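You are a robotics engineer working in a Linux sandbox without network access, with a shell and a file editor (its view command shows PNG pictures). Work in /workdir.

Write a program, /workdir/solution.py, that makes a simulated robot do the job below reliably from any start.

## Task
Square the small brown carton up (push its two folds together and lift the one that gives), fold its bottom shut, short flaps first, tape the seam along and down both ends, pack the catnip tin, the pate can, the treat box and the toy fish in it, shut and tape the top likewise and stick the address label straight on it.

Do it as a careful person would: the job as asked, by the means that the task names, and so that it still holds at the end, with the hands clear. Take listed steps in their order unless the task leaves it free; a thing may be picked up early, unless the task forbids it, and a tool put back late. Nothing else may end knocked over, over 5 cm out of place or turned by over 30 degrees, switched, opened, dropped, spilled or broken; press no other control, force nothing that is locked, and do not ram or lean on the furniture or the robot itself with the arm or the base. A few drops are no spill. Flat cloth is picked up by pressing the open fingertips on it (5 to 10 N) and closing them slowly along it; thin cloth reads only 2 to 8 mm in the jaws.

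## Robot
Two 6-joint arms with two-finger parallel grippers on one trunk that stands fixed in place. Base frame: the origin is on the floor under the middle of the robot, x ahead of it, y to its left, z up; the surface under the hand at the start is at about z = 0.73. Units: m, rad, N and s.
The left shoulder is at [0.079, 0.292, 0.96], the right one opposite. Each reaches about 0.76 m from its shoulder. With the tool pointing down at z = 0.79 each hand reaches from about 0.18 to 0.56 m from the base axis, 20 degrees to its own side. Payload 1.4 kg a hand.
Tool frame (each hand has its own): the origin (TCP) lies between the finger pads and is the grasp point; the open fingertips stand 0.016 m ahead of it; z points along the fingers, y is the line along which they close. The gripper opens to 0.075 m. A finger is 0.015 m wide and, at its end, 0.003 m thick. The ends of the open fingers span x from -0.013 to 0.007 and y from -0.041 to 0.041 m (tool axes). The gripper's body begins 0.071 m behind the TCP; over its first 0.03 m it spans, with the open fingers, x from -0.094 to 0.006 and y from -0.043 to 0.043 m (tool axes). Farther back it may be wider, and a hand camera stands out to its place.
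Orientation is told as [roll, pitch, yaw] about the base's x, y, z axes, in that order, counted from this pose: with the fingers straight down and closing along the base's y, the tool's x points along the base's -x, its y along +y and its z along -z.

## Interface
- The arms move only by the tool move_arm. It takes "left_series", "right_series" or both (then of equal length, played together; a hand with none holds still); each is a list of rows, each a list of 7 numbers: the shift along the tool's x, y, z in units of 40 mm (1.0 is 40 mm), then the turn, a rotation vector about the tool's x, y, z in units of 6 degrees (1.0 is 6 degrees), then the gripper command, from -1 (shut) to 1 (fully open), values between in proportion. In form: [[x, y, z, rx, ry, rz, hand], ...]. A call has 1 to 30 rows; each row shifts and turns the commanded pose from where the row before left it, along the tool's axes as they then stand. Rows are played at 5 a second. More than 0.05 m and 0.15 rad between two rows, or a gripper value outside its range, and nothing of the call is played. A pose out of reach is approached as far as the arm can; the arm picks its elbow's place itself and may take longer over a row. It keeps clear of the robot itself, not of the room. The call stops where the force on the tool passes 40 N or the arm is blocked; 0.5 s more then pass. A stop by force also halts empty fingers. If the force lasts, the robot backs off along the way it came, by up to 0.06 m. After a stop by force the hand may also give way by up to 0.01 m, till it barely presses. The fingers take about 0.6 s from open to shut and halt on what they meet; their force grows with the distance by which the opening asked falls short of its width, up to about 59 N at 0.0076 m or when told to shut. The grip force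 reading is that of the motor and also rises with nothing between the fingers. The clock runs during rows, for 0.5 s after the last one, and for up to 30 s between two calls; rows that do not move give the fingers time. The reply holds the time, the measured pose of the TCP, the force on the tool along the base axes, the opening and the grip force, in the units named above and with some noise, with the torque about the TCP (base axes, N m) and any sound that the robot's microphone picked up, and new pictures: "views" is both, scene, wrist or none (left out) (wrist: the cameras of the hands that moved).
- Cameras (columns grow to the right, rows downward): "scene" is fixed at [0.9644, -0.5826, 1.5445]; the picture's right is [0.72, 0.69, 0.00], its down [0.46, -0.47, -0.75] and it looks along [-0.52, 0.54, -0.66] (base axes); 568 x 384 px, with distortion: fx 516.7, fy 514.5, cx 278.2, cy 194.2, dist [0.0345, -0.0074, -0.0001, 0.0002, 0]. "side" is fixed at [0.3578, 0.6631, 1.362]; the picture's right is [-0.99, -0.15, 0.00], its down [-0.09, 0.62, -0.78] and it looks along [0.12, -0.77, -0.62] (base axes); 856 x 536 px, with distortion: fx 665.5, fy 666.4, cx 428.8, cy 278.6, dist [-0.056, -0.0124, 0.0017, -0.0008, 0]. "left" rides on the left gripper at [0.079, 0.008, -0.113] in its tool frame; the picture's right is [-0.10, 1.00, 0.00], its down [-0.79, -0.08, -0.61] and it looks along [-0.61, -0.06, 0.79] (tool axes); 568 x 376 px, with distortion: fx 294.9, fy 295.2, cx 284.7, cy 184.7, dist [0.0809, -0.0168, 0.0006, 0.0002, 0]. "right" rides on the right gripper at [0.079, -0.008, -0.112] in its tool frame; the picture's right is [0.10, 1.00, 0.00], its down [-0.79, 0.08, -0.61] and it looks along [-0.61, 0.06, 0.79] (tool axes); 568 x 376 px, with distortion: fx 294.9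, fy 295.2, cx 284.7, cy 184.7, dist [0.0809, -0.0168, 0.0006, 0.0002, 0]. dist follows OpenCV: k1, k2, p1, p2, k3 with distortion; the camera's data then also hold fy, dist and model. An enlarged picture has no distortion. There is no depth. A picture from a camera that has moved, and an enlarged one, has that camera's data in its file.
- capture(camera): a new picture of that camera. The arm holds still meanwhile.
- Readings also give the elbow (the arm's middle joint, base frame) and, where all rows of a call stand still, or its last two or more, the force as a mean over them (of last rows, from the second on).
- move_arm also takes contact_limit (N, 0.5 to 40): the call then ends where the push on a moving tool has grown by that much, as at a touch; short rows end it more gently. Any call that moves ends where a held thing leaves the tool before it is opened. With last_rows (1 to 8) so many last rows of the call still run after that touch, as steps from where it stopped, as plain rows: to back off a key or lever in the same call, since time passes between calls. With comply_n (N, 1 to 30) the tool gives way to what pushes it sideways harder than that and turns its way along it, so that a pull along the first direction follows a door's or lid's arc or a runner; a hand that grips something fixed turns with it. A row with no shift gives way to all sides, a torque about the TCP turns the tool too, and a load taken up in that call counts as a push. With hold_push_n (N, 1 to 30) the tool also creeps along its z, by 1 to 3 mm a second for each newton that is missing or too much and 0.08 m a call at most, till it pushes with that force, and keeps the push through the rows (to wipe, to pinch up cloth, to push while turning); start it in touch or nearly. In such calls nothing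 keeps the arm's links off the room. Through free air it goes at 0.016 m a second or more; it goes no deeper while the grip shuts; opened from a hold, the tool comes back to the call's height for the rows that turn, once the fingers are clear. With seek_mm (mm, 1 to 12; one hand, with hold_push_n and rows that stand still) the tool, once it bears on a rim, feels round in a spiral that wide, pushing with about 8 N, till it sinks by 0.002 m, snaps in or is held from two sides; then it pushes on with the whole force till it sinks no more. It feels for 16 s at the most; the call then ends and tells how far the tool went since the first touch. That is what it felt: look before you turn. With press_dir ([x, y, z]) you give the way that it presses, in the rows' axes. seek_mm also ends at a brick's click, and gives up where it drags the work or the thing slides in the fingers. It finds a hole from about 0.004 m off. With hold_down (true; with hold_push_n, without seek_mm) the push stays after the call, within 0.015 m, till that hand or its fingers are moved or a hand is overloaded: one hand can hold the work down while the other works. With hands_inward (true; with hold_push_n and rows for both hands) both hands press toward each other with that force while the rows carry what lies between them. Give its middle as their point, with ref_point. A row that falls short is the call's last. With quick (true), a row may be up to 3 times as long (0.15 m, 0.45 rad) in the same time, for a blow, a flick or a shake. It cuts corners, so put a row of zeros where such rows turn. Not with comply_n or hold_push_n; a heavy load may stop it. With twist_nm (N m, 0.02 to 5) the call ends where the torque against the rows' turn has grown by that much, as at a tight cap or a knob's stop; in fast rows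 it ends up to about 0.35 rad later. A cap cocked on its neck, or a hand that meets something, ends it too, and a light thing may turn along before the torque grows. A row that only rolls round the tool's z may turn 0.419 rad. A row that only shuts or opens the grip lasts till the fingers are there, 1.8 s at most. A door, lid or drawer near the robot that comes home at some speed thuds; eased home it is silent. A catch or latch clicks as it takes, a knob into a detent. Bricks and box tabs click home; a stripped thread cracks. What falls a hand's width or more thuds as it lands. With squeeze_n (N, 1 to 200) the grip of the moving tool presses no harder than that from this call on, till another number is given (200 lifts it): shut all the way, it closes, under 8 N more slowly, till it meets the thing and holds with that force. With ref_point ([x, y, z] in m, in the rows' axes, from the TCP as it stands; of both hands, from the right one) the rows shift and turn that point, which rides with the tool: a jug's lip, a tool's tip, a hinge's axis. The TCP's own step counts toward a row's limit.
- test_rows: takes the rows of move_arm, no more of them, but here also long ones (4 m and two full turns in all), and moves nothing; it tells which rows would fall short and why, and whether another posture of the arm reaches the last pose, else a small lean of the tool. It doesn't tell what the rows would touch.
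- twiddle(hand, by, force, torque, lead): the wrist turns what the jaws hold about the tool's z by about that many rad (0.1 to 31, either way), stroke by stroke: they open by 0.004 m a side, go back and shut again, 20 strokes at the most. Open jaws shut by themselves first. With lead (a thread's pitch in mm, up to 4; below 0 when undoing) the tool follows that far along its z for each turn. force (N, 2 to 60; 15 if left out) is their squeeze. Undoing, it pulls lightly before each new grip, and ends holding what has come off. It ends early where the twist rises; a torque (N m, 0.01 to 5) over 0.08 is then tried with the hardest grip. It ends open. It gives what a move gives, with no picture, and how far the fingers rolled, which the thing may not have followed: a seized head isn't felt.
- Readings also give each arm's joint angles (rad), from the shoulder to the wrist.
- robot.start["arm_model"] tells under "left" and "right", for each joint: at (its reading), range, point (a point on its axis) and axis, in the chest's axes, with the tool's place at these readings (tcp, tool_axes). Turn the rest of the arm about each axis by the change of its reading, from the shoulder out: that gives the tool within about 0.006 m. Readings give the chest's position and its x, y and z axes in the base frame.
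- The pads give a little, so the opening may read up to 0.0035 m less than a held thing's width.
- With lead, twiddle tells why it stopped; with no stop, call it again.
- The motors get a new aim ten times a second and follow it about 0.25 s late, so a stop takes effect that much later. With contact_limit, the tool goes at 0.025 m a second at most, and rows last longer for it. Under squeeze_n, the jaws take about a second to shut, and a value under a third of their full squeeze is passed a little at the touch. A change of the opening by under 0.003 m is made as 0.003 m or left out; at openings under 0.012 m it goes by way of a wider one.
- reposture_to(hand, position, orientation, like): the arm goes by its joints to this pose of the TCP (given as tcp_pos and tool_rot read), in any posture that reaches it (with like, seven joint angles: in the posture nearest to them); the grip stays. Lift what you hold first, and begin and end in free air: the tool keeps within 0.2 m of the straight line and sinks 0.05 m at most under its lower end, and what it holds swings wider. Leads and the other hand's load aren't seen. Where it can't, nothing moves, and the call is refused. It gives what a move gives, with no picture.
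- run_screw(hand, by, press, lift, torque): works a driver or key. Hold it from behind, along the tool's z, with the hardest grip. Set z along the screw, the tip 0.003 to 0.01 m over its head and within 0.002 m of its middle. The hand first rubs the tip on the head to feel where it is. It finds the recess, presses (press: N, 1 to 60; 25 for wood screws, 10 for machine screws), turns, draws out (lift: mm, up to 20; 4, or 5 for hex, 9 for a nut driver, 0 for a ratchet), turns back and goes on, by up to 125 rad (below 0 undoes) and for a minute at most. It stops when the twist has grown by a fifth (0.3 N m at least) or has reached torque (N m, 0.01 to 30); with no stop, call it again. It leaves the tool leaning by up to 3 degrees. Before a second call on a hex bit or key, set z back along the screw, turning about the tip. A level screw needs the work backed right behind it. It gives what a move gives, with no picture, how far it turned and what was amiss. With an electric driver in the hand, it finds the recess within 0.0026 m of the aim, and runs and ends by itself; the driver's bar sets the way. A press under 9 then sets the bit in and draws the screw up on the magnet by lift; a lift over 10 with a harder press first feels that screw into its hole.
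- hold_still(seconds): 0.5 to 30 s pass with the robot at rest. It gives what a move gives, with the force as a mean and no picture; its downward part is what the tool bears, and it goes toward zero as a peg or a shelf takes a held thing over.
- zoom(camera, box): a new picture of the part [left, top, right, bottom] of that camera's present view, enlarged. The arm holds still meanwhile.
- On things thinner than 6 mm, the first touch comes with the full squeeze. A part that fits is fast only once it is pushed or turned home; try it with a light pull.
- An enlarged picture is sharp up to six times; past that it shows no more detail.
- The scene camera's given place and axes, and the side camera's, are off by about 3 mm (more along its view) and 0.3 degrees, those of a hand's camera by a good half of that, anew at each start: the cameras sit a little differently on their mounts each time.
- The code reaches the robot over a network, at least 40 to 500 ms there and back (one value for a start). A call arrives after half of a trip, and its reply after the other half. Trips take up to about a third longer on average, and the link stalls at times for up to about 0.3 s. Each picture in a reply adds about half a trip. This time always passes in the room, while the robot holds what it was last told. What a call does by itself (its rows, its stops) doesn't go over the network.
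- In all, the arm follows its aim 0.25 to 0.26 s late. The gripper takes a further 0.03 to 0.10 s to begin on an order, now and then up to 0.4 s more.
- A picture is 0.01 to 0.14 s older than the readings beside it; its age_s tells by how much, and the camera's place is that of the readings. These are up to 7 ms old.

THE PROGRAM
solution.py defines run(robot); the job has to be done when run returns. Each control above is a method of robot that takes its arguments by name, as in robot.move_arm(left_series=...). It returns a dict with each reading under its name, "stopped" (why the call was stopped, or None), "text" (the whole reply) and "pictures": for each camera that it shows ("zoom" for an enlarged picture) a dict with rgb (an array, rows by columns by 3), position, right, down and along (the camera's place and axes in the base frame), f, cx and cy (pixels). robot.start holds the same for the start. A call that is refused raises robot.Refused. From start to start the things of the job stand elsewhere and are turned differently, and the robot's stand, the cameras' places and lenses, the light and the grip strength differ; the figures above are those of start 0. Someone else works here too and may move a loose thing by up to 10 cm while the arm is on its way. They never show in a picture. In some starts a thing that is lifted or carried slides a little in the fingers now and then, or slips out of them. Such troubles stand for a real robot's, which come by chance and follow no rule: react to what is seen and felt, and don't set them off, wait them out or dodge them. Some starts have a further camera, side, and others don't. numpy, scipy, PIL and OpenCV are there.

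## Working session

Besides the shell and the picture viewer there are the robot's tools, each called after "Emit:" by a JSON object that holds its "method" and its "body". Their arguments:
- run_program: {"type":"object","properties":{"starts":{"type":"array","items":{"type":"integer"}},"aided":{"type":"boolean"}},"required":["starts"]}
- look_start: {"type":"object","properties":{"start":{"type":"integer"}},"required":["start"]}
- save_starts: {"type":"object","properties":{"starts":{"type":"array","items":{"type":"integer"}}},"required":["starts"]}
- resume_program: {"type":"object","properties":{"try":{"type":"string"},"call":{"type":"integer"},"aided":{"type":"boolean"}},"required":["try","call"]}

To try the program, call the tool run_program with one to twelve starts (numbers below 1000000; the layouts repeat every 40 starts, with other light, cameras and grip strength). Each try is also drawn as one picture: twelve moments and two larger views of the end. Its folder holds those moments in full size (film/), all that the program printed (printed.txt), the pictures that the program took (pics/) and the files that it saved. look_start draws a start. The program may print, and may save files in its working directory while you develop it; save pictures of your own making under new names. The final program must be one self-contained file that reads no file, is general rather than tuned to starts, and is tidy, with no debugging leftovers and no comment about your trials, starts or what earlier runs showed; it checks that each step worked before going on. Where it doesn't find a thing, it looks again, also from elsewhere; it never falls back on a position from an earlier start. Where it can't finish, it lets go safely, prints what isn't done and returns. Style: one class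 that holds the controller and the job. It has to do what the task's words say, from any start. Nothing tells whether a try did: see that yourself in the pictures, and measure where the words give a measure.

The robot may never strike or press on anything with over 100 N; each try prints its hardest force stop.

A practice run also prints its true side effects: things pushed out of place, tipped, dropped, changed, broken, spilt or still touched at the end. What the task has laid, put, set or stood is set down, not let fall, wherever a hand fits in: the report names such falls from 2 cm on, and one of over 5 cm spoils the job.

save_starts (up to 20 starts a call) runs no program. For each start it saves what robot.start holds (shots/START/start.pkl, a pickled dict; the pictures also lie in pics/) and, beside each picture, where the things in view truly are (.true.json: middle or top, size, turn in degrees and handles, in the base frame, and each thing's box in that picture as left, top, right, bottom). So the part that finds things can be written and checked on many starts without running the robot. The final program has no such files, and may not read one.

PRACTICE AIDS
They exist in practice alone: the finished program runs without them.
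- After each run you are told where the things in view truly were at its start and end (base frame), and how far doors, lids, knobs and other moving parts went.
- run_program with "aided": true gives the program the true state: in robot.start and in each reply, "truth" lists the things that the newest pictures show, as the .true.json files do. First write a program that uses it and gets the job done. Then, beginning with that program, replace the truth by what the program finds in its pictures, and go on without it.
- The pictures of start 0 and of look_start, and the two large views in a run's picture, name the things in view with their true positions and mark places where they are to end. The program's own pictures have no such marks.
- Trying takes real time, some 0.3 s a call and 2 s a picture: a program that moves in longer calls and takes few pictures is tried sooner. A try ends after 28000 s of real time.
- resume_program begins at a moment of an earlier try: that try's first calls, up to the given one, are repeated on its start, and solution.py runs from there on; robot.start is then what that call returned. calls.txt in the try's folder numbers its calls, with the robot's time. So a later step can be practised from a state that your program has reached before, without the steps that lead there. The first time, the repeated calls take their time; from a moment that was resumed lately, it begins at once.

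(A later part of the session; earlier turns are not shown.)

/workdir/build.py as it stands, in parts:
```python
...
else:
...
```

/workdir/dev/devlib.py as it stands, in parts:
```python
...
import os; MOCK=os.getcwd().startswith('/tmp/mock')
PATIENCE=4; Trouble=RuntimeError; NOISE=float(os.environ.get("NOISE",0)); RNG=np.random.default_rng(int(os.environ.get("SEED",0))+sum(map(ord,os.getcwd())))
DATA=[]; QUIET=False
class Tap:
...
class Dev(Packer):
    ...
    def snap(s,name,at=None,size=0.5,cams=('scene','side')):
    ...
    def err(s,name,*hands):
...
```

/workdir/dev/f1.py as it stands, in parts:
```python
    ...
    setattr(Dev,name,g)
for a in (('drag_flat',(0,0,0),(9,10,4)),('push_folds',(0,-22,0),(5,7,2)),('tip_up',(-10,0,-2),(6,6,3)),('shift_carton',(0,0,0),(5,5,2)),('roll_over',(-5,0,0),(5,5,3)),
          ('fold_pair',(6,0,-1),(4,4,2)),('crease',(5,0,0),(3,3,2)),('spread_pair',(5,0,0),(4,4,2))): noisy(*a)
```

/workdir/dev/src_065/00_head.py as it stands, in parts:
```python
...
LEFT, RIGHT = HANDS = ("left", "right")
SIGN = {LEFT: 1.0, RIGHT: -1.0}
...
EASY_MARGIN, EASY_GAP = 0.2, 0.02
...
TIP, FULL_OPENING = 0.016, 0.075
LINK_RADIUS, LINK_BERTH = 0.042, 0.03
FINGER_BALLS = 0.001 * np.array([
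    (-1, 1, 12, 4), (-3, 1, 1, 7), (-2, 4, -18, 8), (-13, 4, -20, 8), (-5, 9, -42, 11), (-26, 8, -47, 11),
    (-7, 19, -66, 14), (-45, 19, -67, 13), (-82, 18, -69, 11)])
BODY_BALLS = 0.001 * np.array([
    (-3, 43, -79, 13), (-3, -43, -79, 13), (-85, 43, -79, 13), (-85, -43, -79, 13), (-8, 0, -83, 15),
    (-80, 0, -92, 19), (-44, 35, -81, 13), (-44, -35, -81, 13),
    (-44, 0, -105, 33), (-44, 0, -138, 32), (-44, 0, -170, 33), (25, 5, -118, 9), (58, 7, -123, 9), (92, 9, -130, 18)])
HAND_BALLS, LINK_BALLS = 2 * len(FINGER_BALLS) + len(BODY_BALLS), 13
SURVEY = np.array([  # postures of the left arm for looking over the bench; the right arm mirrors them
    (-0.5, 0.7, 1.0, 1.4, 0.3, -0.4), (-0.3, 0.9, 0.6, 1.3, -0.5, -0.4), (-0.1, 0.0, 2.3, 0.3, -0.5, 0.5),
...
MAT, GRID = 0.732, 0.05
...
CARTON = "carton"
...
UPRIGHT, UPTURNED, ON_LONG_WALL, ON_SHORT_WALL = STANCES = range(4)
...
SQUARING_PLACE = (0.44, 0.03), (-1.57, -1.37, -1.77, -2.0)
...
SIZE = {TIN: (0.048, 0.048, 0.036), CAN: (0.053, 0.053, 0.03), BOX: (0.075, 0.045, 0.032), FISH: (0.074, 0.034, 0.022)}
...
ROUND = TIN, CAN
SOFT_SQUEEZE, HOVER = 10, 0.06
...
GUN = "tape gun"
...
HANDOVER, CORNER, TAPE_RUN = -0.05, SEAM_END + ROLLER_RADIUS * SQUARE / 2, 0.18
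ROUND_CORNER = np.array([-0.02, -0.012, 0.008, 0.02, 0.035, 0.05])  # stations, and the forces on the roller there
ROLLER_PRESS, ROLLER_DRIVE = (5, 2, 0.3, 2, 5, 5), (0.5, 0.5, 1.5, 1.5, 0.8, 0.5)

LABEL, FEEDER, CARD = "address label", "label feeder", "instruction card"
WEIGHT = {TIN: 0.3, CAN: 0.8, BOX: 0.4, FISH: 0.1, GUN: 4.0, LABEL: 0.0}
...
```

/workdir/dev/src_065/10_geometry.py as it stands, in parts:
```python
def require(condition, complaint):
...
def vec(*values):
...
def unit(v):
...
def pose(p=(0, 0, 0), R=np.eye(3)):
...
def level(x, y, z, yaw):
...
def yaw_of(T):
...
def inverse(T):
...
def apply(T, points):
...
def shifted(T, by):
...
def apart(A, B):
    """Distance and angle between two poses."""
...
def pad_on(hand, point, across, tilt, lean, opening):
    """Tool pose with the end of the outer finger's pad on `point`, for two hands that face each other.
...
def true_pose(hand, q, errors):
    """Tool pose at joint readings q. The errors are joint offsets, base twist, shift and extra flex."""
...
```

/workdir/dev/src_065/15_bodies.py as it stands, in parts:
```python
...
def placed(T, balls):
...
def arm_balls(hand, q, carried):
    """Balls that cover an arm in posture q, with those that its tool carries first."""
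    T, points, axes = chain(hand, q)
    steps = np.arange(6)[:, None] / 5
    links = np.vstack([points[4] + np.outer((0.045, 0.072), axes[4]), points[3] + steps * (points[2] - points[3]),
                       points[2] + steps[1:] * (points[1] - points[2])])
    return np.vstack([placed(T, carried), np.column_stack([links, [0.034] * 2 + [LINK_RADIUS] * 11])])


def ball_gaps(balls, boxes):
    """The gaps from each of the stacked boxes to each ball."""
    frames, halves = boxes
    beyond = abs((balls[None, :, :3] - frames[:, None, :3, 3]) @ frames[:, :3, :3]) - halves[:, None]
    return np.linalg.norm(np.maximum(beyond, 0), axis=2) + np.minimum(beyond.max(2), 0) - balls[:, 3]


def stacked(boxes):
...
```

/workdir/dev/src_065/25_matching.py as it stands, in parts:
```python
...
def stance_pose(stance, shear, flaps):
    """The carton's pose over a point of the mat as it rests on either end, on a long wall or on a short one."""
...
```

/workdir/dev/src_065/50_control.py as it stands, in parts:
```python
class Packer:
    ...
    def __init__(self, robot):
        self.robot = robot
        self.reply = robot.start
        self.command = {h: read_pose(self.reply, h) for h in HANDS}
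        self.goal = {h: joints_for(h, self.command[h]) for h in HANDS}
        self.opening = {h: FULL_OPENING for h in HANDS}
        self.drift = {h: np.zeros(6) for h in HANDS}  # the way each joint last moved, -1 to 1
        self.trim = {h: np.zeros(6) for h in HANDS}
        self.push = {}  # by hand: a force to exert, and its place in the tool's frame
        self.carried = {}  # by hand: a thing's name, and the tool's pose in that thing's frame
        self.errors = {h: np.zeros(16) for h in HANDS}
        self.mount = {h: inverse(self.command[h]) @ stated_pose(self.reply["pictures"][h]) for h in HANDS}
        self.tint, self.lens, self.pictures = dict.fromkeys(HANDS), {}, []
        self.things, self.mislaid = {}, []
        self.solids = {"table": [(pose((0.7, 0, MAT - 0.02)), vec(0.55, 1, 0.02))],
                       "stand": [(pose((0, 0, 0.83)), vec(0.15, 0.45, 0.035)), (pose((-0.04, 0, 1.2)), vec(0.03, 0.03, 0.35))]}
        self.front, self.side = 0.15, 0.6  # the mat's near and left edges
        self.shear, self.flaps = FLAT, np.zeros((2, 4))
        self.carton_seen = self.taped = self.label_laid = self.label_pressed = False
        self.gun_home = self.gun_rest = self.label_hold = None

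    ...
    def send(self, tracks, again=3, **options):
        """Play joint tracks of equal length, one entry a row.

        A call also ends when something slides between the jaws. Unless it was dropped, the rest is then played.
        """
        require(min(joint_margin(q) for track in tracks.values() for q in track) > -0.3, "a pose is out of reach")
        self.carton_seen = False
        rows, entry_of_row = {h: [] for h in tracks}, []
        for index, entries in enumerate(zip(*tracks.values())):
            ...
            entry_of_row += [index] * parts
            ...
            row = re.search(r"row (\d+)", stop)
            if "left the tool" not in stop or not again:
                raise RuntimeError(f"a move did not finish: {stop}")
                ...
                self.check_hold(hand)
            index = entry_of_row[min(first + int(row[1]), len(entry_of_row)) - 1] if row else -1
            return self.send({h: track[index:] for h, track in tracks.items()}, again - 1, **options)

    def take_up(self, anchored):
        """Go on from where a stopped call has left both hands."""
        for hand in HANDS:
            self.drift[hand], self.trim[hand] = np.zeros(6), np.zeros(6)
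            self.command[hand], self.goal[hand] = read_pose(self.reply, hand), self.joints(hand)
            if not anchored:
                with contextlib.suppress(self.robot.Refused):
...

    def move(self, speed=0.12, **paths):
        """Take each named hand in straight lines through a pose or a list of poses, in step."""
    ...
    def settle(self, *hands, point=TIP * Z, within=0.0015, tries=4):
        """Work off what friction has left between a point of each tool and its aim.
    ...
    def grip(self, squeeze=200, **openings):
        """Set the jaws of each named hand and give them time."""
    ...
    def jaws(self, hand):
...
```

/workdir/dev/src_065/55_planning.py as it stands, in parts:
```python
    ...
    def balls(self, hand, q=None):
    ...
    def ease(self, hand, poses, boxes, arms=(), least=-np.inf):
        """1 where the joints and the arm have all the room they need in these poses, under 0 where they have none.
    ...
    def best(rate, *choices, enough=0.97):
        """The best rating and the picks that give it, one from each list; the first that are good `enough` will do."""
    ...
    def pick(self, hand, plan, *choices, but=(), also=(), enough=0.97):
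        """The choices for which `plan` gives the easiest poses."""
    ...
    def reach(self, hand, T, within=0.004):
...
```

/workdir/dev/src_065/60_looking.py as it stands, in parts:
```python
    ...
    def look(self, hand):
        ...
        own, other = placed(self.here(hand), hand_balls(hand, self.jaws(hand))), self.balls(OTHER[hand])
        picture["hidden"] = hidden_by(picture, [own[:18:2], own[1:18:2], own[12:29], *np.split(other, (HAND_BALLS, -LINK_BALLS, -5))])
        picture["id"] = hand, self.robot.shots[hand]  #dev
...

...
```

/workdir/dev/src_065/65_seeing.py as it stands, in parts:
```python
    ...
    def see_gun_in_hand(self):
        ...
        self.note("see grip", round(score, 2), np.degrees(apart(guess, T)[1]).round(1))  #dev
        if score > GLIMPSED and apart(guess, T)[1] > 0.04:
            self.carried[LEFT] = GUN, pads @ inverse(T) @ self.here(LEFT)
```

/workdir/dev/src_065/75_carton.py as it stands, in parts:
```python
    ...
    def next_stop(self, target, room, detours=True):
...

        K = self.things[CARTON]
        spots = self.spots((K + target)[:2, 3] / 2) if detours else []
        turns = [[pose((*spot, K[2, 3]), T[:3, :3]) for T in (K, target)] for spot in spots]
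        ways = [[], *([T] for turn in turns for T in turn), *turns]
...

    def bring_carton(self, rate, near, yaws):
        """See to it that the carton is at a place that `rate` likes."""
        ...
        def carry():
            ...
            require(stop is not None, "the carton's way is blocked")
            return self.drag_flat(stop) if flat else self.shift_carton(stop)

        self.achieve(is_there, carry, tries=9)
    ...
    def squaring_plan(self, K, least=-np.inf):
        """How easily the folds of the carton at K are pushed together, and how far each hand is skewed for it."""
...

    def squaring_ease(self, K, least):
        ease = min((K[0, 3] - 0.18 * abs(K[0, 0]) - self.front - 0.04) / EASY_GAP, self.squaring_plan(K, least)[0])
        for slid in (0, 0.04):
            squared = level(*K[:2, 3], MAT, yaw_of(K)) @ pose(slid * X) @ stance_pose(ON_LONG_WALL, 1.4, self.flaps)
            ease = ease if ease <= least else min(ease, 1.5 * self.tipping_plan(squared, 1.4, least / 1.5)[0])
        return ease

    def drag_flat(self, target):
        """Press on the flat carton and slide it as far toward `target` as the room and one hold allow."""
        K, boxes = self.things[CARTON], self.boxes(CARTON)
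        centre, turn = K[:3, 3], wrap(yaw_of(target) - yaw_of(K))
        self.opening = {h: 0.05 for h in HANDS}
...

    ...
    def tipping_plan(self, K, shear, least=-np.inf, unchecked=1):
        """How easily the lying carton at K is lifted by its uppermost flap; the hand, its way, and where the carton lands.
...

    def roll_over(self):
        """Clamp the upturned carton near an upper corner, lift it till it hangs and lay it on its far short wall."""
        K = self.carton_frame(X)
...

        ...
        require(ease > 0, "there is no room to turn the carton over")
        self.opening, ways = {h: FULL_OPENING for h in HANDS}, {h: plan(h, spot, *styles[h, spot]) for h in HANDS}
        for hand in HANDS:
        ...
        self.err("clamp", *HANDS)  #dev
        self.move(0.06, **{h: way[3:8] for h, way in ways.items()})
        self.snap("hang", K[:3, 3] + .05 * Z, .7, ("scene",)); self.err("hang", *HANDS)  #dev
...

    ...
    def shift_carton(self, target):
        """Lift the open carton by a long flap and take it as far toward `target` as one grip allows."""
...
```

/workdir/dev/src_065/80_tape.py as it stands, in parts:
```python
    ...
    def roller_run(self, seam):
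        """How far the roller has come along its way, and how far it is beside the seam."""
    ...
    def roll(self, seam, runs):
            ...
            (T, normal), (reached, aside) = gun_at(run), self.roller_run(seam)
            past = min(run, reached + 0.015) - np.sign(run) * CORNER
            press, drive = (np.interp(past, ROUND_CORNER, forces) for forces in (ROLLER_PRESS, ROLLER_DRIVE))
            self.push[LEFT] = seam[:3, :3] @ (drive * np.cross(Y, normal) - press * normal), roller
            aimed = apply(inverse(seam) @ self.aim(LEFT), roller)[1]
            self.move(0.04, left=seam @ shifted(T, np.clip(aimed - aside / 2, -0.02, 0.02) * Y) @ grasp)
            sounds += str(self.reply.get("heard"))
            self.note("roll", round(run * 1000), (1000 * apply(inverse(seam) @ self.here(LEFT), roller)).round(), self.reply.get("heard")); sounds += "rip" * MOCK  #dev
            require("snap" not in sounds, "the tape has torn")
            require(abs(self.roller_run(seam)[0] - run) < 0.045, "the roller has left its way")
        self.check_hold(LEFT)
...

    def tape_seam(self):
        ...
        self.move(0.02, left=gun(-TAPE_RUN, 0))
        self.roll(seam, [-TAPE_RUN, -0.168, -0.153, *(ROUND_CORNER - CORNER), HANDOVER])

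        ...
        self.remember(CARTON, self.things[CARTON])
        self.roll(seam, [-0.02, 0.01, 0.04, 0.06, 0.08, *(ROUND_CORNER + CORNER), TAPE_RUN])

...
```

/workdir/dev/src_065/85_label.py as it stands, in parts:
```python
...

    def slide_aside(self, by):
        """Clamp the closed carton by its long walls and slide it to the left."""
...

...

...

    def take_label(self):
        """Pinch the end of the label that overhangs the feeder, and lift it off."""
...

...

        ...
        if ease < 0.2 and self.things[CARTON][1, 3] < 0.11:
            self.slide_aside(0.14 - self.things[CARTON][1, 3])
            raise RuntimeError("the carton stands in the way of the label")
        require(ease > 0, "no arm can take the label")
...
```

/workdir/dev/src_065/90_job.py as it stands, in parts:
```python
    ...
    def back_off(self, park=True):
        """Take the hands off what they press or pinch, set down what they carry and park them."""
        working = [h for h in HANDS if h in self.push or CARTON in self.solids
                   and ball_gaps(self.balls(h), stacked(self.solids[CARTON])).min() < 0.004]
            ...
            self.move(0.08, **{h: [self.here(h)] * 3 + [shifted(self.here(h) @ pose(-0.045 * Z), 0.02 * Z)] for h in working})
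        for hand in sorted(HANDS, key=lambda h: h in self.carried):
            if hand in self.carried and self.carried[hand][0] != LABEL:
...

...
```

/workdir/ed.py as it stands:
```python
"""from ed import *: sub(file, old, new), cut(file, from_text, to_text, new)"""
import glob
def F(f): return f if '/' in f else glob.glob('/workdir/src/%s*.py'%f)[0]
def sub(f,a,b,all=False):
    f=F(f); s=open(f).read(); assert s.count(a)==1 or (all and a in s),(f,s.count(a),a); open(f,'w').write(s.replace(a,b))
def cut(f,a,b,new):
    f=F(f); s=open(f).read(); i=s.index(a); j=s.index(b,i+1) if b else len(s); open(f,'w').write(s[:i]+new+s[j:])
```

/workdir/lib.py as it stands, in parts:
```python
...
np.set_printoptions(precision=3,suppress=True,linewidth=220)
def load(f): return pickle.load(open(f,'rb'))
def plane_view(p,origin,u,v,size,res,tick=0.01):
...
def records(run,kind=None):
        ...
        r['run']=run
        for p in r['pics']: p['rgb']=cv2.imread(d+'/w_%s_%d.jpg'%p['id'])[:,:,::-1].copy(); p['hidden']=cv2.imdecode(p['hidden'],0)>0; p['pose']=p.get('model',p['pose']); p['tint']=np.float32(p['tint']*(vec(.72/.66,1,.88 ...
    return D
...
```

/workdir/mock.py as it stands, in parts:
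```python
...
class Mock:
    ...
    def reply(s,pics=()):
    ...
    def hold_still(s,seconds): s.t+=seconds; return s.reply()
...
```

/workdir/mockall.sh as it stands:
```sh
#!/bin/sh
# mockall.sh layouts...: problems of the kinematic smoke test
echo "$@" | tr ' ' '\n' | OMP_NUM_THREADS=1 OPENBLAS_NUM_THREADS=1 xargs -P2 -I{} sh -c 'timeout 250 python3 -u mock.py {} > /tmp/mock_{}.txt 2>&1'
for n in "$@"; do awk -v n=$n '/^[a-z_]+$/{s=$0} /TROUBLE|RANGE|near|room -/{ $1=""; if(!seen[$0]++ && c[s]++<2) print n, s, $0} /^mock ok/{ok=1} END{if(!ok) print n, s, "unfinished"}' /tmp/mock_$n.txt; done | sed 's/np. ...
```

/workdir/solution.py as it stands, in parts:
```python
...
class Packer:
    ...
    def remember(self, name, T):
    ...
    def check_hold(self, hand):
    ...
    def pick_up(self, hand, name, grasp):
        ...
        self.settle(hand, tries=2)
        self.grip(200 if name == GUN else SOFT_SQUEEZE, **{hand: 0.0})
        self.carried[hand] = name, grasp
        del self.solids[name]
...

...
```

```bash
cd /workdir; cat > /tmp/e.py <<'EOF'
from ed import *
# 1 body guard
cut('50','                       "stand": [','        self.front, self.side','''                       "stand": [(pose(middle), vec(*half)) for middle, half in STAND]}
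''')
sub('00','''HAND_BALLS, LINK_BALLS = 2 * len(FINGER_BALLS) + len(BODY_BALLS), 13
''','''HAND_BALLS, LINK_BALLS = 2 * len(FINGER_BALLS) + len(BODY_BALLS), 10
STAND = [((0, 0, 0.83), (0.16, 0.45, 0.035)), ((-0.04, 0, 1.2), (0.03, 0.03, 0.35)),  # boxes: middle and half size
         ((0.056, 0.3, 0.9), (0.05, 0.05, 0.13)), ((0.056, -0.3, 0.9), (0.05, 0.05, 0.13))]
''')
cut('15','    steps = np.arange(6)','def ball_gaps','''    links = np.vstack([points[4] + np.outer((0.045, 0.072), axes[4]), np.linspace(points[3], points[2], 6),
                       points[2] + np.outer((0.18, 0.36), points[1] - points[2])])
    return np.vstack([placed(T, carried), np.column_stack([links, [0.034] * 2 + [LINK_RADIUS] * 8])])


''')
sub('60','-LINK_BALLS, -5))','-LINK_BALLS, -2))')
# 3 resume
sub('50','''        A call also ends when something slides between the jaws. Unless it was dropped, the rest is then played.
''','''        A call also ends at a mere jolt, or when something slides between the jaws. The rest is then played,
        unless a hand is off its way or has lost what it held.
''')
cut('50','            if "left the tool" not in stop or not again:','    def take_up','''            index = entry_of_row[min(first + int(row[1]), len(entry_of_row)) - 1] if row else -1
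            astray = max(apart(self.here(h), true_pose(h, tracks[h][index], self.errors[h]))[0] for h in HANDS)
            require(again and (astray < 0.03 or "left the tool" in stop), f"a move did not finish: {stop}")
            for hand in list(self.carried):
                self.reply = self.robot.hold_still(seconds=1)
                self.check_hold(hand)
            return self.send({h: [*track[index:], track[-1]] for h, track in tracks.items()}, again - 1, **options)

''')
sub('70','''        self.grip(200 if name == GUN else SOFT_SQUEEZE, **{hand: 0.0})
''','''        self.grip(SOFT_SQUEEZE, **{hand: 0.0})
        if name == GUN:
            self.grip(**{hand: 0.0})
''')
cut('90','        working = [h for h','        for hand in sorted(HANDS','''        def retreat(hand):
            here, boxes = self.here(hand), self.boxes(*self.things)
            ends = [shifted(here @ pose(-back * Z), 0.02 * Z) for back in (0.045, 0.02, 0)]
            return [here] * 3 + [*self.best(lambda least, T: self.ease(hand, [T], boxes), ends, enough=0)[1]]

        working = [h for h in HANDS if h in self.push or CARTON in self.solids
                   and ball_gaps(self.balls(h), stacked(self.solids[CARTON])).min() < 0.004]
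        self.push.clear()
        if working:
            self.opening.update({h: max(self.opening[h], 0.03) for h in working})
            self.move(0.08, **{h: retreat(h) for h in working})
''')
# 4 tape
cut('00','ROUND_CORNER =','LABEL, FEEDER','''ROUND_CORNER = np.array([-0.027, -0.018, -0.008, 0.008, 0.02, 0.035, 0.05])  # stations, and the roller's forces there
ROLLER_PRESS, ROLLER_DRIVE = (5, 3.5, 1, 0.3, 2, 5, 5), (0.5, 0.5, 0.7, 1.5, 1.5, 0.8, 0.5)

''')
cut('80','            past = min(run','            self.push[LEFT] = seam[:3, :3] @ (drive','''            past = vec(min(run, reached + 0.015), run) - np.sign(run) * CORNER
            press, drive = np.interp(past, ROUND_CORNER, ROLLER_PRESS).min(), np.interp(past[0], ROUND_CORNER, ROLLER_DRIVE)
''')
sub('80','''            sounds += str(self.reply.get("heard"))
''','''            sounds += str(self.reply.get("heard")) if run > -TAPE_RUN else ""
''')
sub('80','require(abs(self.roller_run(seam)[0] - run) < 0.045,','require(-0.045 < self.roller_run(seam)[0] - run < 0.09,')
sub('80','-0.168, -0.153,','-0.168, -0.156,')
sub('80','0.06, 0.08, *(ROUND','0.06, 0.078, *(ROUND')
sub('65','apart(guess, T)[1] > 0.04:','apart(guess, T)[1] > 0.085:')
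sub('/workdir/lib.py',"; p['pose']=p.get('model',p['pose']); p['tint']=np.float32(p['tint']*(vec(.72/.66,1,.885/.86) if run<'064' else 1))","")
sub('/workdir/lib.py',"def load(f)","Trouble=RuntimeError\ndef load(f)")
EOF
./r /tmp/e.py && python3 build.py dev/f1.py && time NOISE=1 sh mockall.sh 15 31 26 11 25 0; grep -E "place|tip up|drag" /tmp/mock_15.txt /tmp/mock_31.txt /tmp/mock_26.txt | sed 's/np.float64//g' | cut -c1-150 | head -50; grep -n "snap" runs/065_start*/notes.txt | grep roll | head
```

```text
15 tape_end  travel left room -0.00576289376051559
15 tape_end  travel left room -0.002093959707572382
15 stick_label  near {'arms': 0}
31 tape_end  travel left room -0.004123765334295683
31 tape_end  travel left room -0.0025614082214638206
31 stick_label  TROUBLE the carton stands in the way of the label take_label < lay_label < achieve
31 stick_label  near {'arms': -2}
26 stand_up  TROUBLE no arm can tip the carton up
11 tape_end  travel left room -0.0030645792663607924
11 tape_end  travel left room -0.00677418841741715
11 stick_label  near {'arms': -1}
25 tape_end  travel left room -0.0036062256767811843
25 tape_end  travel left room -0.005815079210149222
25 stick_label  near {'arms': 1}
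25 stick_label  travel left room -0.013289346322712704
0 tape_end  travel left room -0.0027457528979372703
0 tape_end  travel left room -0.004787842418458935
0 stick_label  near {'arms': 1}
/tmp/mock_15.txt:  47 pick place 0.78 False [0.32 0.16] -1.57 now -7.18
/tmp/mock_15.txt:  47 pick drag ['left', 'right'] [0.364 0.275 0.738] [-0.02  -0.054  0.   ] [97.967 45.837]
/tmp/mock_15.txt:  56 pick drag ['left', 'right'] [0.354 0.208 0.738] [-0.034 -0.048  0.   ] [46.241 45.837]
/tmp/mock_15.txt:  98 pick tip up 0.28 right [0.44 0.12]
/tmp/mock_15.txt:  113 pick place 1.0 False [0.34 0.08] 1.77 now 1
/tmp/mock_15.txt:  127 pick place 0.85 False [0.38 0.08] 1.77 now 0.47
/tmp/mock_15.txt:  154 pick place 0.82 False [0.38 0.08] 0.28 now -12.36
/tmp/mock_15.txt:  187 pick place 0.82 False [0.4  0.06] 0.4 now 0.82
/tmp/mock_15.txt:  252 pick tip up 0.44 left [0.4  0.08]
/tmp/mock_15.txt:  266 pick place 1.21 False [0.36 0.08] -0.9 now -7.97
/tmp/mock_15.txt:  287 pick place 0.9 False [0.34 0.02] -0.55 now 0.86
/tmp/mock_15.txt:  307 pick place 0.95 False [0.34 0.02] -0.55 now 0.5
/tmp/mock_15.txt:  323 pick place 0.95 False [0.34 0.02] -0.55 now 0.5
/tmp/mock_15.txt:  338 pick place 0.95 False [0.34 0.02] -0.55 now 0.5
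/tmp/mock_15.txt:  352 pick place 0.95 False [0.34 0.02] -0.55 now 0.5
/tmp/mock_15.txt:  369 pick place 0.99 False [0.34 0.06] 1.77 now -0.01
/tmp/mock_15.txt:  407 pick place 1.0 False [0.36 0.  ] 1.37 now 1
/tmp/mock_15.txt:  429 pick place 0.82 False [0.4  0.06] 0.55 now -3.34
/tmp/mock_15.txt:  468 pick place 0.82 False [0.4  0.06] 0.55 now 0.29
/tmp/mock_31.txt:  48 pick place 0.51 False [0.32 0.16] -1.57 now -0.42
/tmp/mock_31.txt:  48 pick drag ['left', 'right'] [0.372 0.224 0.738] [-0.052 -0.064  0.   ] [-3.371 -3.371]
/tmp/mock_31.txt:  90 pick tip up 0.2 left [0.4  0.16]
/tmp/mock_31.txt:  106 pick place 0.9 False [0.34 0.02] 1.37 now 0.67
/tmp/mock_31.txt:  120 pick place 1.0 False [0.34 0.04] 1.37 now -0.27
/tmp/mock_31.txt:  154 pick place 0.82 False [0.4  0.08] 0.4 now -3.45
/tmp/mock_31.txt:  187 pick place 0.82 False [0.4  0.08] 0.4 now 0.82
/tmp/mock_31.txt:  252 pick tip up 0.57 left [0.4  0.12]
/tmp/mock_31.txt:  266 pick place 0.71 False [0.32 0.06] -1.05 now -9.95
/tmp/mock_31.txt:  287 pick place 1.0 False [0.34 0.04] -0.55 now -1.3
/tmp/mock_31.txt:  308 pick place 1.0 False [0.34 0.04] -0.55 now 0.52
/tmp/mock_31.txt:  324 pick place 1.0 False [0.34 0.04] -0.55 now 0.52
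/tmp/mock_31.txt:  339 pick place 1.0 False [0.34 0.04] -0.55 now 0.52
/tmp/mock_31.txt:  354 pick place 1.0 False [0.34 0.04] -0.55 now 0.52
/tmp/mock_31.txt:  371 pick place 1.0 False [0.3 0. ] 1.57 now -0.01
/tmp/mock_31.txt:  409 pick place 0.82 False [0.36 0.02] 1.37 now 1
/tmp/mock_31.txt:  422 pick place 0.57 False [0.38 0.06] 0.55 now -7.1
/tmp/mock_31.txt:  468 pick place 0.57 False [0.38 0.06] 0.55 now 0.25
/tmp/mock_26.txt:  46 pick place 0.08 False [0.28 0.12] -1.57 now -0.52
/tmp/mock_26.txt:  46 pick drag ['left', 'right'] [0.31  0.206 0.738] [-0.03  -0.086  0.   ] [14.05 14.05]
/tmp/mock_26.txt:  55 pick drag ['left', 'right'] [0.273 0.114 0.738] [0.007 0.006 0.   ] [4.847 4.847]
/tmp/mock_26.txt:  64 pick drag ['left', 'right'] [0.281 0.125 0.738] [-0.001 -0.005  0.   ] [7.477 7.477]
/tmp/mock_26.txt:  106 pick tip up -0.14 right False
/tmp/mock_26.txt:  108 pick tip up -0.14 right False
/tmp/mock_26.txt:  109 pick tip up -0.14 right False
/tmp/mock_26.txt:  110 pick tip up -0.14 right False
runs/065_start29/notes.txt:261:[664 1428s] roll -180 [-120.    2.  -57.] rip, snap, rip, snap, rip
real	2m32.803s
user	4m33.925s
sys	0m0.668s
```

```bash
cd /workdir; cat w/st.py; cat w/k4.py | head -30; sed -n 255,268p runs/065_start29/notes.txt | cut -c1-200; python3 mont.py 3 560 shots/26/pics/000_scene.png shots/31/pics/000_scene.png shots/15/pics/000_scene.png
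```

```text
from lib import *
class Stub:
    Refused=KeyError
def restored(run,n=None,ck=None):
    """a Packer with the calibration of a run and the state of its last record up to call n"""
    d='/workdir/runs/'+run; s=Packer.__new__(Packer); cks=sorted(glob.glob(d+'/ck_*.pkl'),key=lambda f:load(f)['calls'])
    s.__dict__.update(load([f for f in cks if n is None or load(f)['calls']<=n][-1] if ck is None else d+'/ck_%d.pkl'%ck)); s.note=lambda *a:print(*a); s.robot=Stub()
    return s
def plan_view(s,extra=(),title='',k=700):
    im=np.full((int(.75*k),int(1.1*k),3),255,np.uint8); f=lambda P:np.int32(np.c_[(.6-P[:,1])*k,(.85-P[:,0])*k])
    for v in np.arange(-.5,.9,.1):
        cv2.polylines(im,[f(np.array([[v,-1],[v,1]])),f(np.array([[-1,v],[1,v]]))],0,(235,235,235) if abs(v)>.01 and abs(v-.4)>.01 else (180,180,180))
    for name,boxes in [*s.solids.items(),*[('x',e) for e in extra]]:
        for C in box_corners(boxes): cv2.polylines(im,[cv2.convexHull(f(C))],1,{'carton':(0,100,200),'x':(255,0,255),'table':(0,160,0)}.get(name,(0,0,0)))
    cv2.putText(im,title,(3,14),0,.5,(0,0,0)); return im
from w.st import *
import sys,time
def mocked(n,ck):
    s=Packer.__new__(Packer); s.__dict__.update(load('/tmp/mock%d/ck_%d.pkl'%(n,ck))); s.note=lambda *a:print(*a); s.robot=Stub(); return s
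if __name__=='__main__':
  ims=[]
  for n in (31,16):
    s=mocked(n,14); ims.append(plan_view(s,title=str(n))); label=s.things[LABEL]; print(n,label[:3,3],np.degrees(yaw_of(label)))
    for but in ((LABEL,),(LABEL,CARTON)):
      boxes=s.boxes(*but)
      def plan(pitch, skew, flip):
            T = shifted(label @ label_grasp(skew, pitch, flip), -0.003 * Z)
            return [shifted(T, -0.04 * heading(yaw_of(label) + skew)), T, shifted(T, 0.09 * Z)]
      for hand in HANDS:
        for flip in (1,-1):
            s.opening[hand]=.05
            print(but,hand,flip,[round(float(max(s.ease(hand,plan(p,sk,flip),boxes) for p in (.15,.3,.45,.6))),2) for sk in (-1.5,-1.2,-.9,-.6,-.3,0,.3,.6,.9,1.2,1.5)])
    for hand in HANDS:
        for flip in (1,-1): t=time.time(); print('lay',hand,flip,[round(float(s.laying_plan(hand,sk,flip)[0]),2) for sk in (-1.5,-1.2,-.9,-.6,-.3,0,.3,.6,.9,1.2,1.5)],round(time.time()-t))
  cv2.imwrite('pics/m.png',np.hstack(ims))
[654 1408s] grip true 0.0 [-3.  1.  1.] seen -3.7 [ 4. -0. -3.]
[655 1408s] see carton 0.68 [0.403 0.046 0.784] yaw 25 up 1 shear 90 [ 50. 101.  50.  93.]
[655 1408s] off carton [0.404 0.047 0.784] yaw 24 up 1.00 shear 93 [46 97 50 94 90 90 90 90]
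[655 1408s] pick tape 0.82 [0.06, 0, 1.1, 0.95] [0, -0.06, 1.3, 0.95]
[655 1408s] pick right 1 [0.06, 0, 0.8, 0.95]
[659 1424s] hold right tip [0.453 0.071 0.841] err mm [0.2 2.5 4. ] deg [0.5 0.1 0.2] F [-2.5, -1.3, 15.2] open 0.075
[664 1428s] roll -180 [-120.    2.  -57.] rip, snap, rip, snap, rip
[664 1428s] TROUBLE the tape has torn require < roll < tape_seam < achieve
[665 1428s] SNAP trouble bt=90 bw=93 fb=90 ft=90 lb=90 lt=97 lw=87 rt=94
[669 1445s] TEXT heard: snap
[677 1460s] see carton 0.71 [0.404 0.039 0.784] yaw 21 up 1 shear 90 [ 54. 102.  55.  92.]
[677 1460s] off carton [0.407 0.039 0.784] yaw 21 up 1.00 shear 93 [52 97 53 94 90 90 90 90]
[677 1460s] pick place 0.82 False [0.4  0.04] 0.4 now 0.82
[679 1469s] see tape gun 0.7 [0.35  0.572] -75
```

View /workdir/pics/m.png

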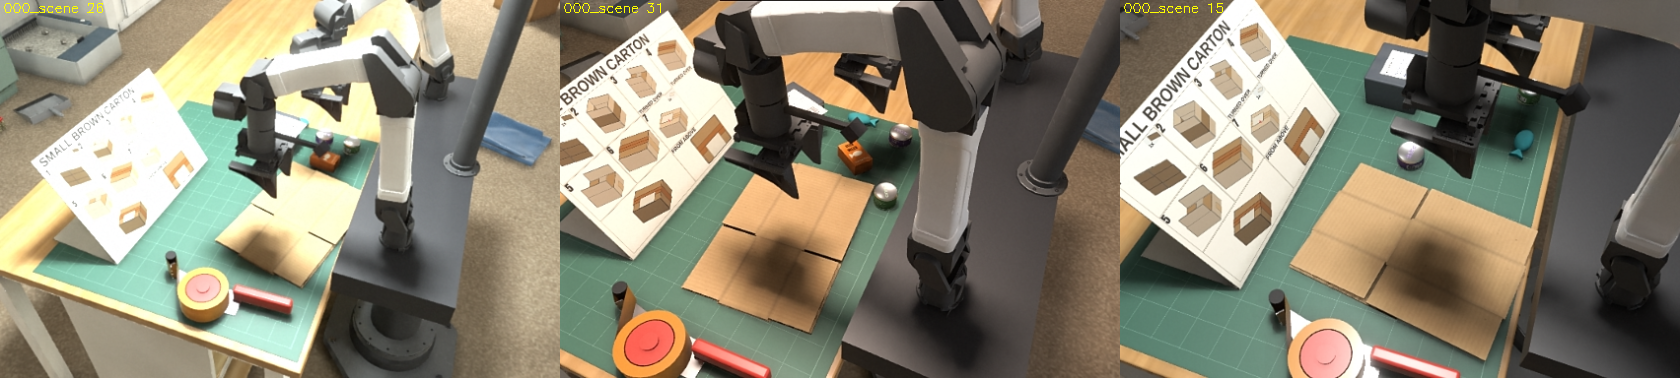

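```bash
cd /workdir; cat > /tmp/e.py <<'EOF'
from ed import *
cut('75','    def squaring_ease','    def drag_flat','''    def squaring_ease(self, K, least):
        """A place counts half if the carton cannot be tipped up there afterwards."""
        ease = min((K[0, 3] - 0.18 * abs(K[0, 0]) - self.front - 0.04) / EASY_GAP, self.squaring_plan(K, least)[0])
        half = ease / 2
        for slid in (0, 0.04):
            if ease > max(least, half):
                squared = level(*K[:2, 3], MAT, yaw_of(K)) @ pose(slid * X) @ stance_pose(ON_LONG_WALL, 1.4, self.flaps)
                ease = np.clip(1.5 * self.tipping_plan(squared, 1.4, max(least, half) / 1.5)[0], half, ease)
        return ease

''')
sub('75','''            return self.drag_flat(stop) if flat else self.shift_carton(stop)
''','''            (self.drag_flat if flat else self.shift_carton if K[2, 2] > 0.5 else self.slide_carton)(stop)
''')
sub('75','''        K = self.things[CARTON]
        ease, hand, way, standing = self.tipping_plan(K, self.shear)
''','''        def tipping_ease(K, least):
            return 1.5 * self.tipping_plan(K, self.shear, least / 1.5)[0]

        if tipping_ease(self.things[CARTON], 0) < 0.25:
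            self.bring_carton(tipping_ease, SQUARING_PLACE[0], [yaw_of(self.things[CARTON])])
        K = self.things[CARTON]  #dev
        ease, hand, way, standing = self.tipping_plan(self.things[CARTON], self.shear)
''')
cut('75','        self.opening, ways = {h: FULL_OPENING for h in HANDS}, {h: plan(h, spot','        self.move(0.06, **{h: way[3:8]','''        ways = {h: plan(h, spot, *styles[h, spot]) for h in HANDS}
        self.clamp(ways)
''')
sub('75','''    def roll_over(self):
''','''    def clamp(self, ways):
        """Come down beside the carton and press on it from both sides, by the first three poses of each hand's way."""
        self.opening = dict.fromkeys(HANDS, FULL_OPENING)
        for hand, way in ways.items():
            self.reach(hand, way[0])
        self.move(0.08, **{h: way[1] for h, way in ways.items()})
        self.settle(*HANDS, tries=2)
        self.push = {h: (5 * unit((way[2] - way[1])[:3, 3]), vec(0, SIGN[h] * FULL_OPENING / 2, TIP))
                     for h, way in ways.items()}
        self.move(0.03, **{h: way[2] for h, way in ways.items()})
        self.err("clamp", *HANDS)  #dev

    def slide_carton(self, target):
        """Clamp the lying or closed carton near the upper edges of two opposite walls and slide it to `target`."""
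        motion = target @ inverse(self.things[CARTON])
        moved = [CARTON, *filter(self.is_packed, SIZE)]

        def plan(hand, *style):
            wall, half = max(self.solids[CARTON][:4], key=lambda panel: SIGN[hand] * panel[0][1, 1])
            point, outward = apply(wall, wall[2, :3].round() * (half - 0.018)), unit(wall[:3, 1] * (1, 1, 0))
            poses = [pad_on(hand, point + out * outward + up * Z, SIGN[hand] * outward, *style, FULL_OPENING)
                     for out, up in ((0.017, 0.048), (0.013, 0), (0.002, 0))]
            return poses + [motion @ T for T in poses[::-1]]

        self.opening = dict.fromkeys(HANDS, FULL_OPENING)
        ways = {h: plan(h, *self.pick(h, lambda *p: plan(h, *p), (0.75, 0.85), (0.2, 0.5, 0, -0.2), but=moved, enough=0.5))
                for h in HANDS}
        self.clamp(ways)
        for name in moved:
            self.remember(name, motion @ self.things[name])
        self.move(0.05, **{h: way[3] for h, way in ways.items()})
        self.snap("slid", target[:3, 3] + .05 * Z, .7, ("scene",)); self.err("slid", *HANDS)  #dev
        self.push.clear()
        self.move(0.06, **{h: way[4:] for h, way in ways.items()})

    def roll_over(self):
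''')
cut('85','    def slide_aside','    def take_label','')
sub('85','''            self.slide_aside(0.14 - self.things[CARTON][1, 3])
''','''            self.slide_carton(shifted(self.things[CARTON], (0.14 - self.things[CARTON][1, 3]) * Y))
''')
sub('/workdir/dev/f1.py',"('shift_carton',(0,0,0),(5,5,2)),","('shift_carton',(0,0,0),(5,5,2)),('slide_carton',(0,0,0),(5,5,2)),")
EOF
./r /tmp/e.py && python3 build.py dev/f1.py && time NOISE=1 sh mockall.sh 15 31 26 11 ; for n in 15 31 26 11; do echo == $n; sed -n '/^square_up/,/^fold_short/p' /tmp/mock_$n.txt | sed 's/np.float64//g' | cut -c1-150; done; sed -n '/^stick_label/,$p' /tmp/mock_31.txt | sed 's/np.float64//g' | cut -c1-150
```

```text
15 tape_end  travel left room -0.00576289376051559
15 tape_end  travel left room -0.002093959707572382
15 stick_label  near {'arms': 0}
31 tape_end  travel left room -0.00512559866193044
31 tape_end  travel left room -0.005906250295761882
31 stick_label  TROUBLE the carton stands in the way of the label take_label < lay_label < achieve
31 stick_label  near {'arms': -2}
26 stick_label  near {'arms': -1}
11 tape_end  travel left room -0.0030645792663607924
11 tape_end  travel left room -0.00677418841741715
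11 stick_label  near {'arms': -1}
== 15
square_up
  47 pick place 0.78 False [0.32 0.16] -1.57 now -7.18
  47 pick drag ['left', 'right'] [0.364 0.275 0.738] [-0.02  -0.054  0.   ] [97.967 45.837]
  56 pick drag ['left', 'right'] [0.354 0.208 0.738] [-0.034 -0.048  0.   ] [46.241 45.837]
stand_up
  98 pick tip up 0.28 right [0.44 0.12]
fold_short_flaps
== 31
square_up
  48 pick place 0.5 False [0.28 0.1 ] -1.57 now -0.42
  48 pick drag ['left', 'right'] [0.372 0.224 0.738] [-0.092 -0.124  0.   ] [-3.371 -3.371]
stand_up
  90 pick place 0.73 False [0.42 0.14] -1.56 now -0.28
  90 pick left 1 [0.75, 0.2]
  90 pick right 1 [0.75, 0.2]
  100 pick tip up 0.61 left [0.4  0.16]
fold_short_flaps
== 26
square_up
  46 pick place 0.21 False [0.28 0.12] -1.57 now -0.52
  46 pick drag ['left', 'right'] [0.31  0.206 0.738] [-0.03  -0.086  0.   ] [14.05 14.05]
stand_up
  88 pick place 0.78 False [0.44 0.14] -1.72 now -1.25
  88 pick left 1 [0.75, 0.2]
  88 pick right 1 [0.75, 0.2]
  98 pick tip up 0.67 left [0.42 0.14]
fold_short_flaps
== 11
square_up
  47 pick place 0.7 False [0.384 0.12 ] -1.77 now -0.35
  47 pick drag ['left', 'right'] [0.397 0.209 0.738] [-0.013 -0.089  0.   ] [-5.226 -5.226]
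  55 pick drag ['left', 'right'] [0.377 0.109 0.738] [0.007 0.011 0.   ] [-0.006 -0.006]
stand_up
  95 pick tip up 1 right [0.404 0.1  ]
fold_short_flaps
stick_label
  551 pick label -0.05 [0.6, 0.9, -1] right
  551 pick left 1 [0.75, 0.2]
  551 pick right 0.36 [0.75, 0.2]
  558 TROUBLE the carton stands in the way of the label take_label < lay_label < achieve
  561 pick label 0.82 [0.45, 0.6, -1] right
  569 pick lay 0.45 [0.405 0.114 0.837] [0.3, 0.0, 0.8]
  576 near {'arms': -2}
mock ok 594 calls 1398 s
real	2m15.047s
user	3m55.585s
sys	0m0.448s
```

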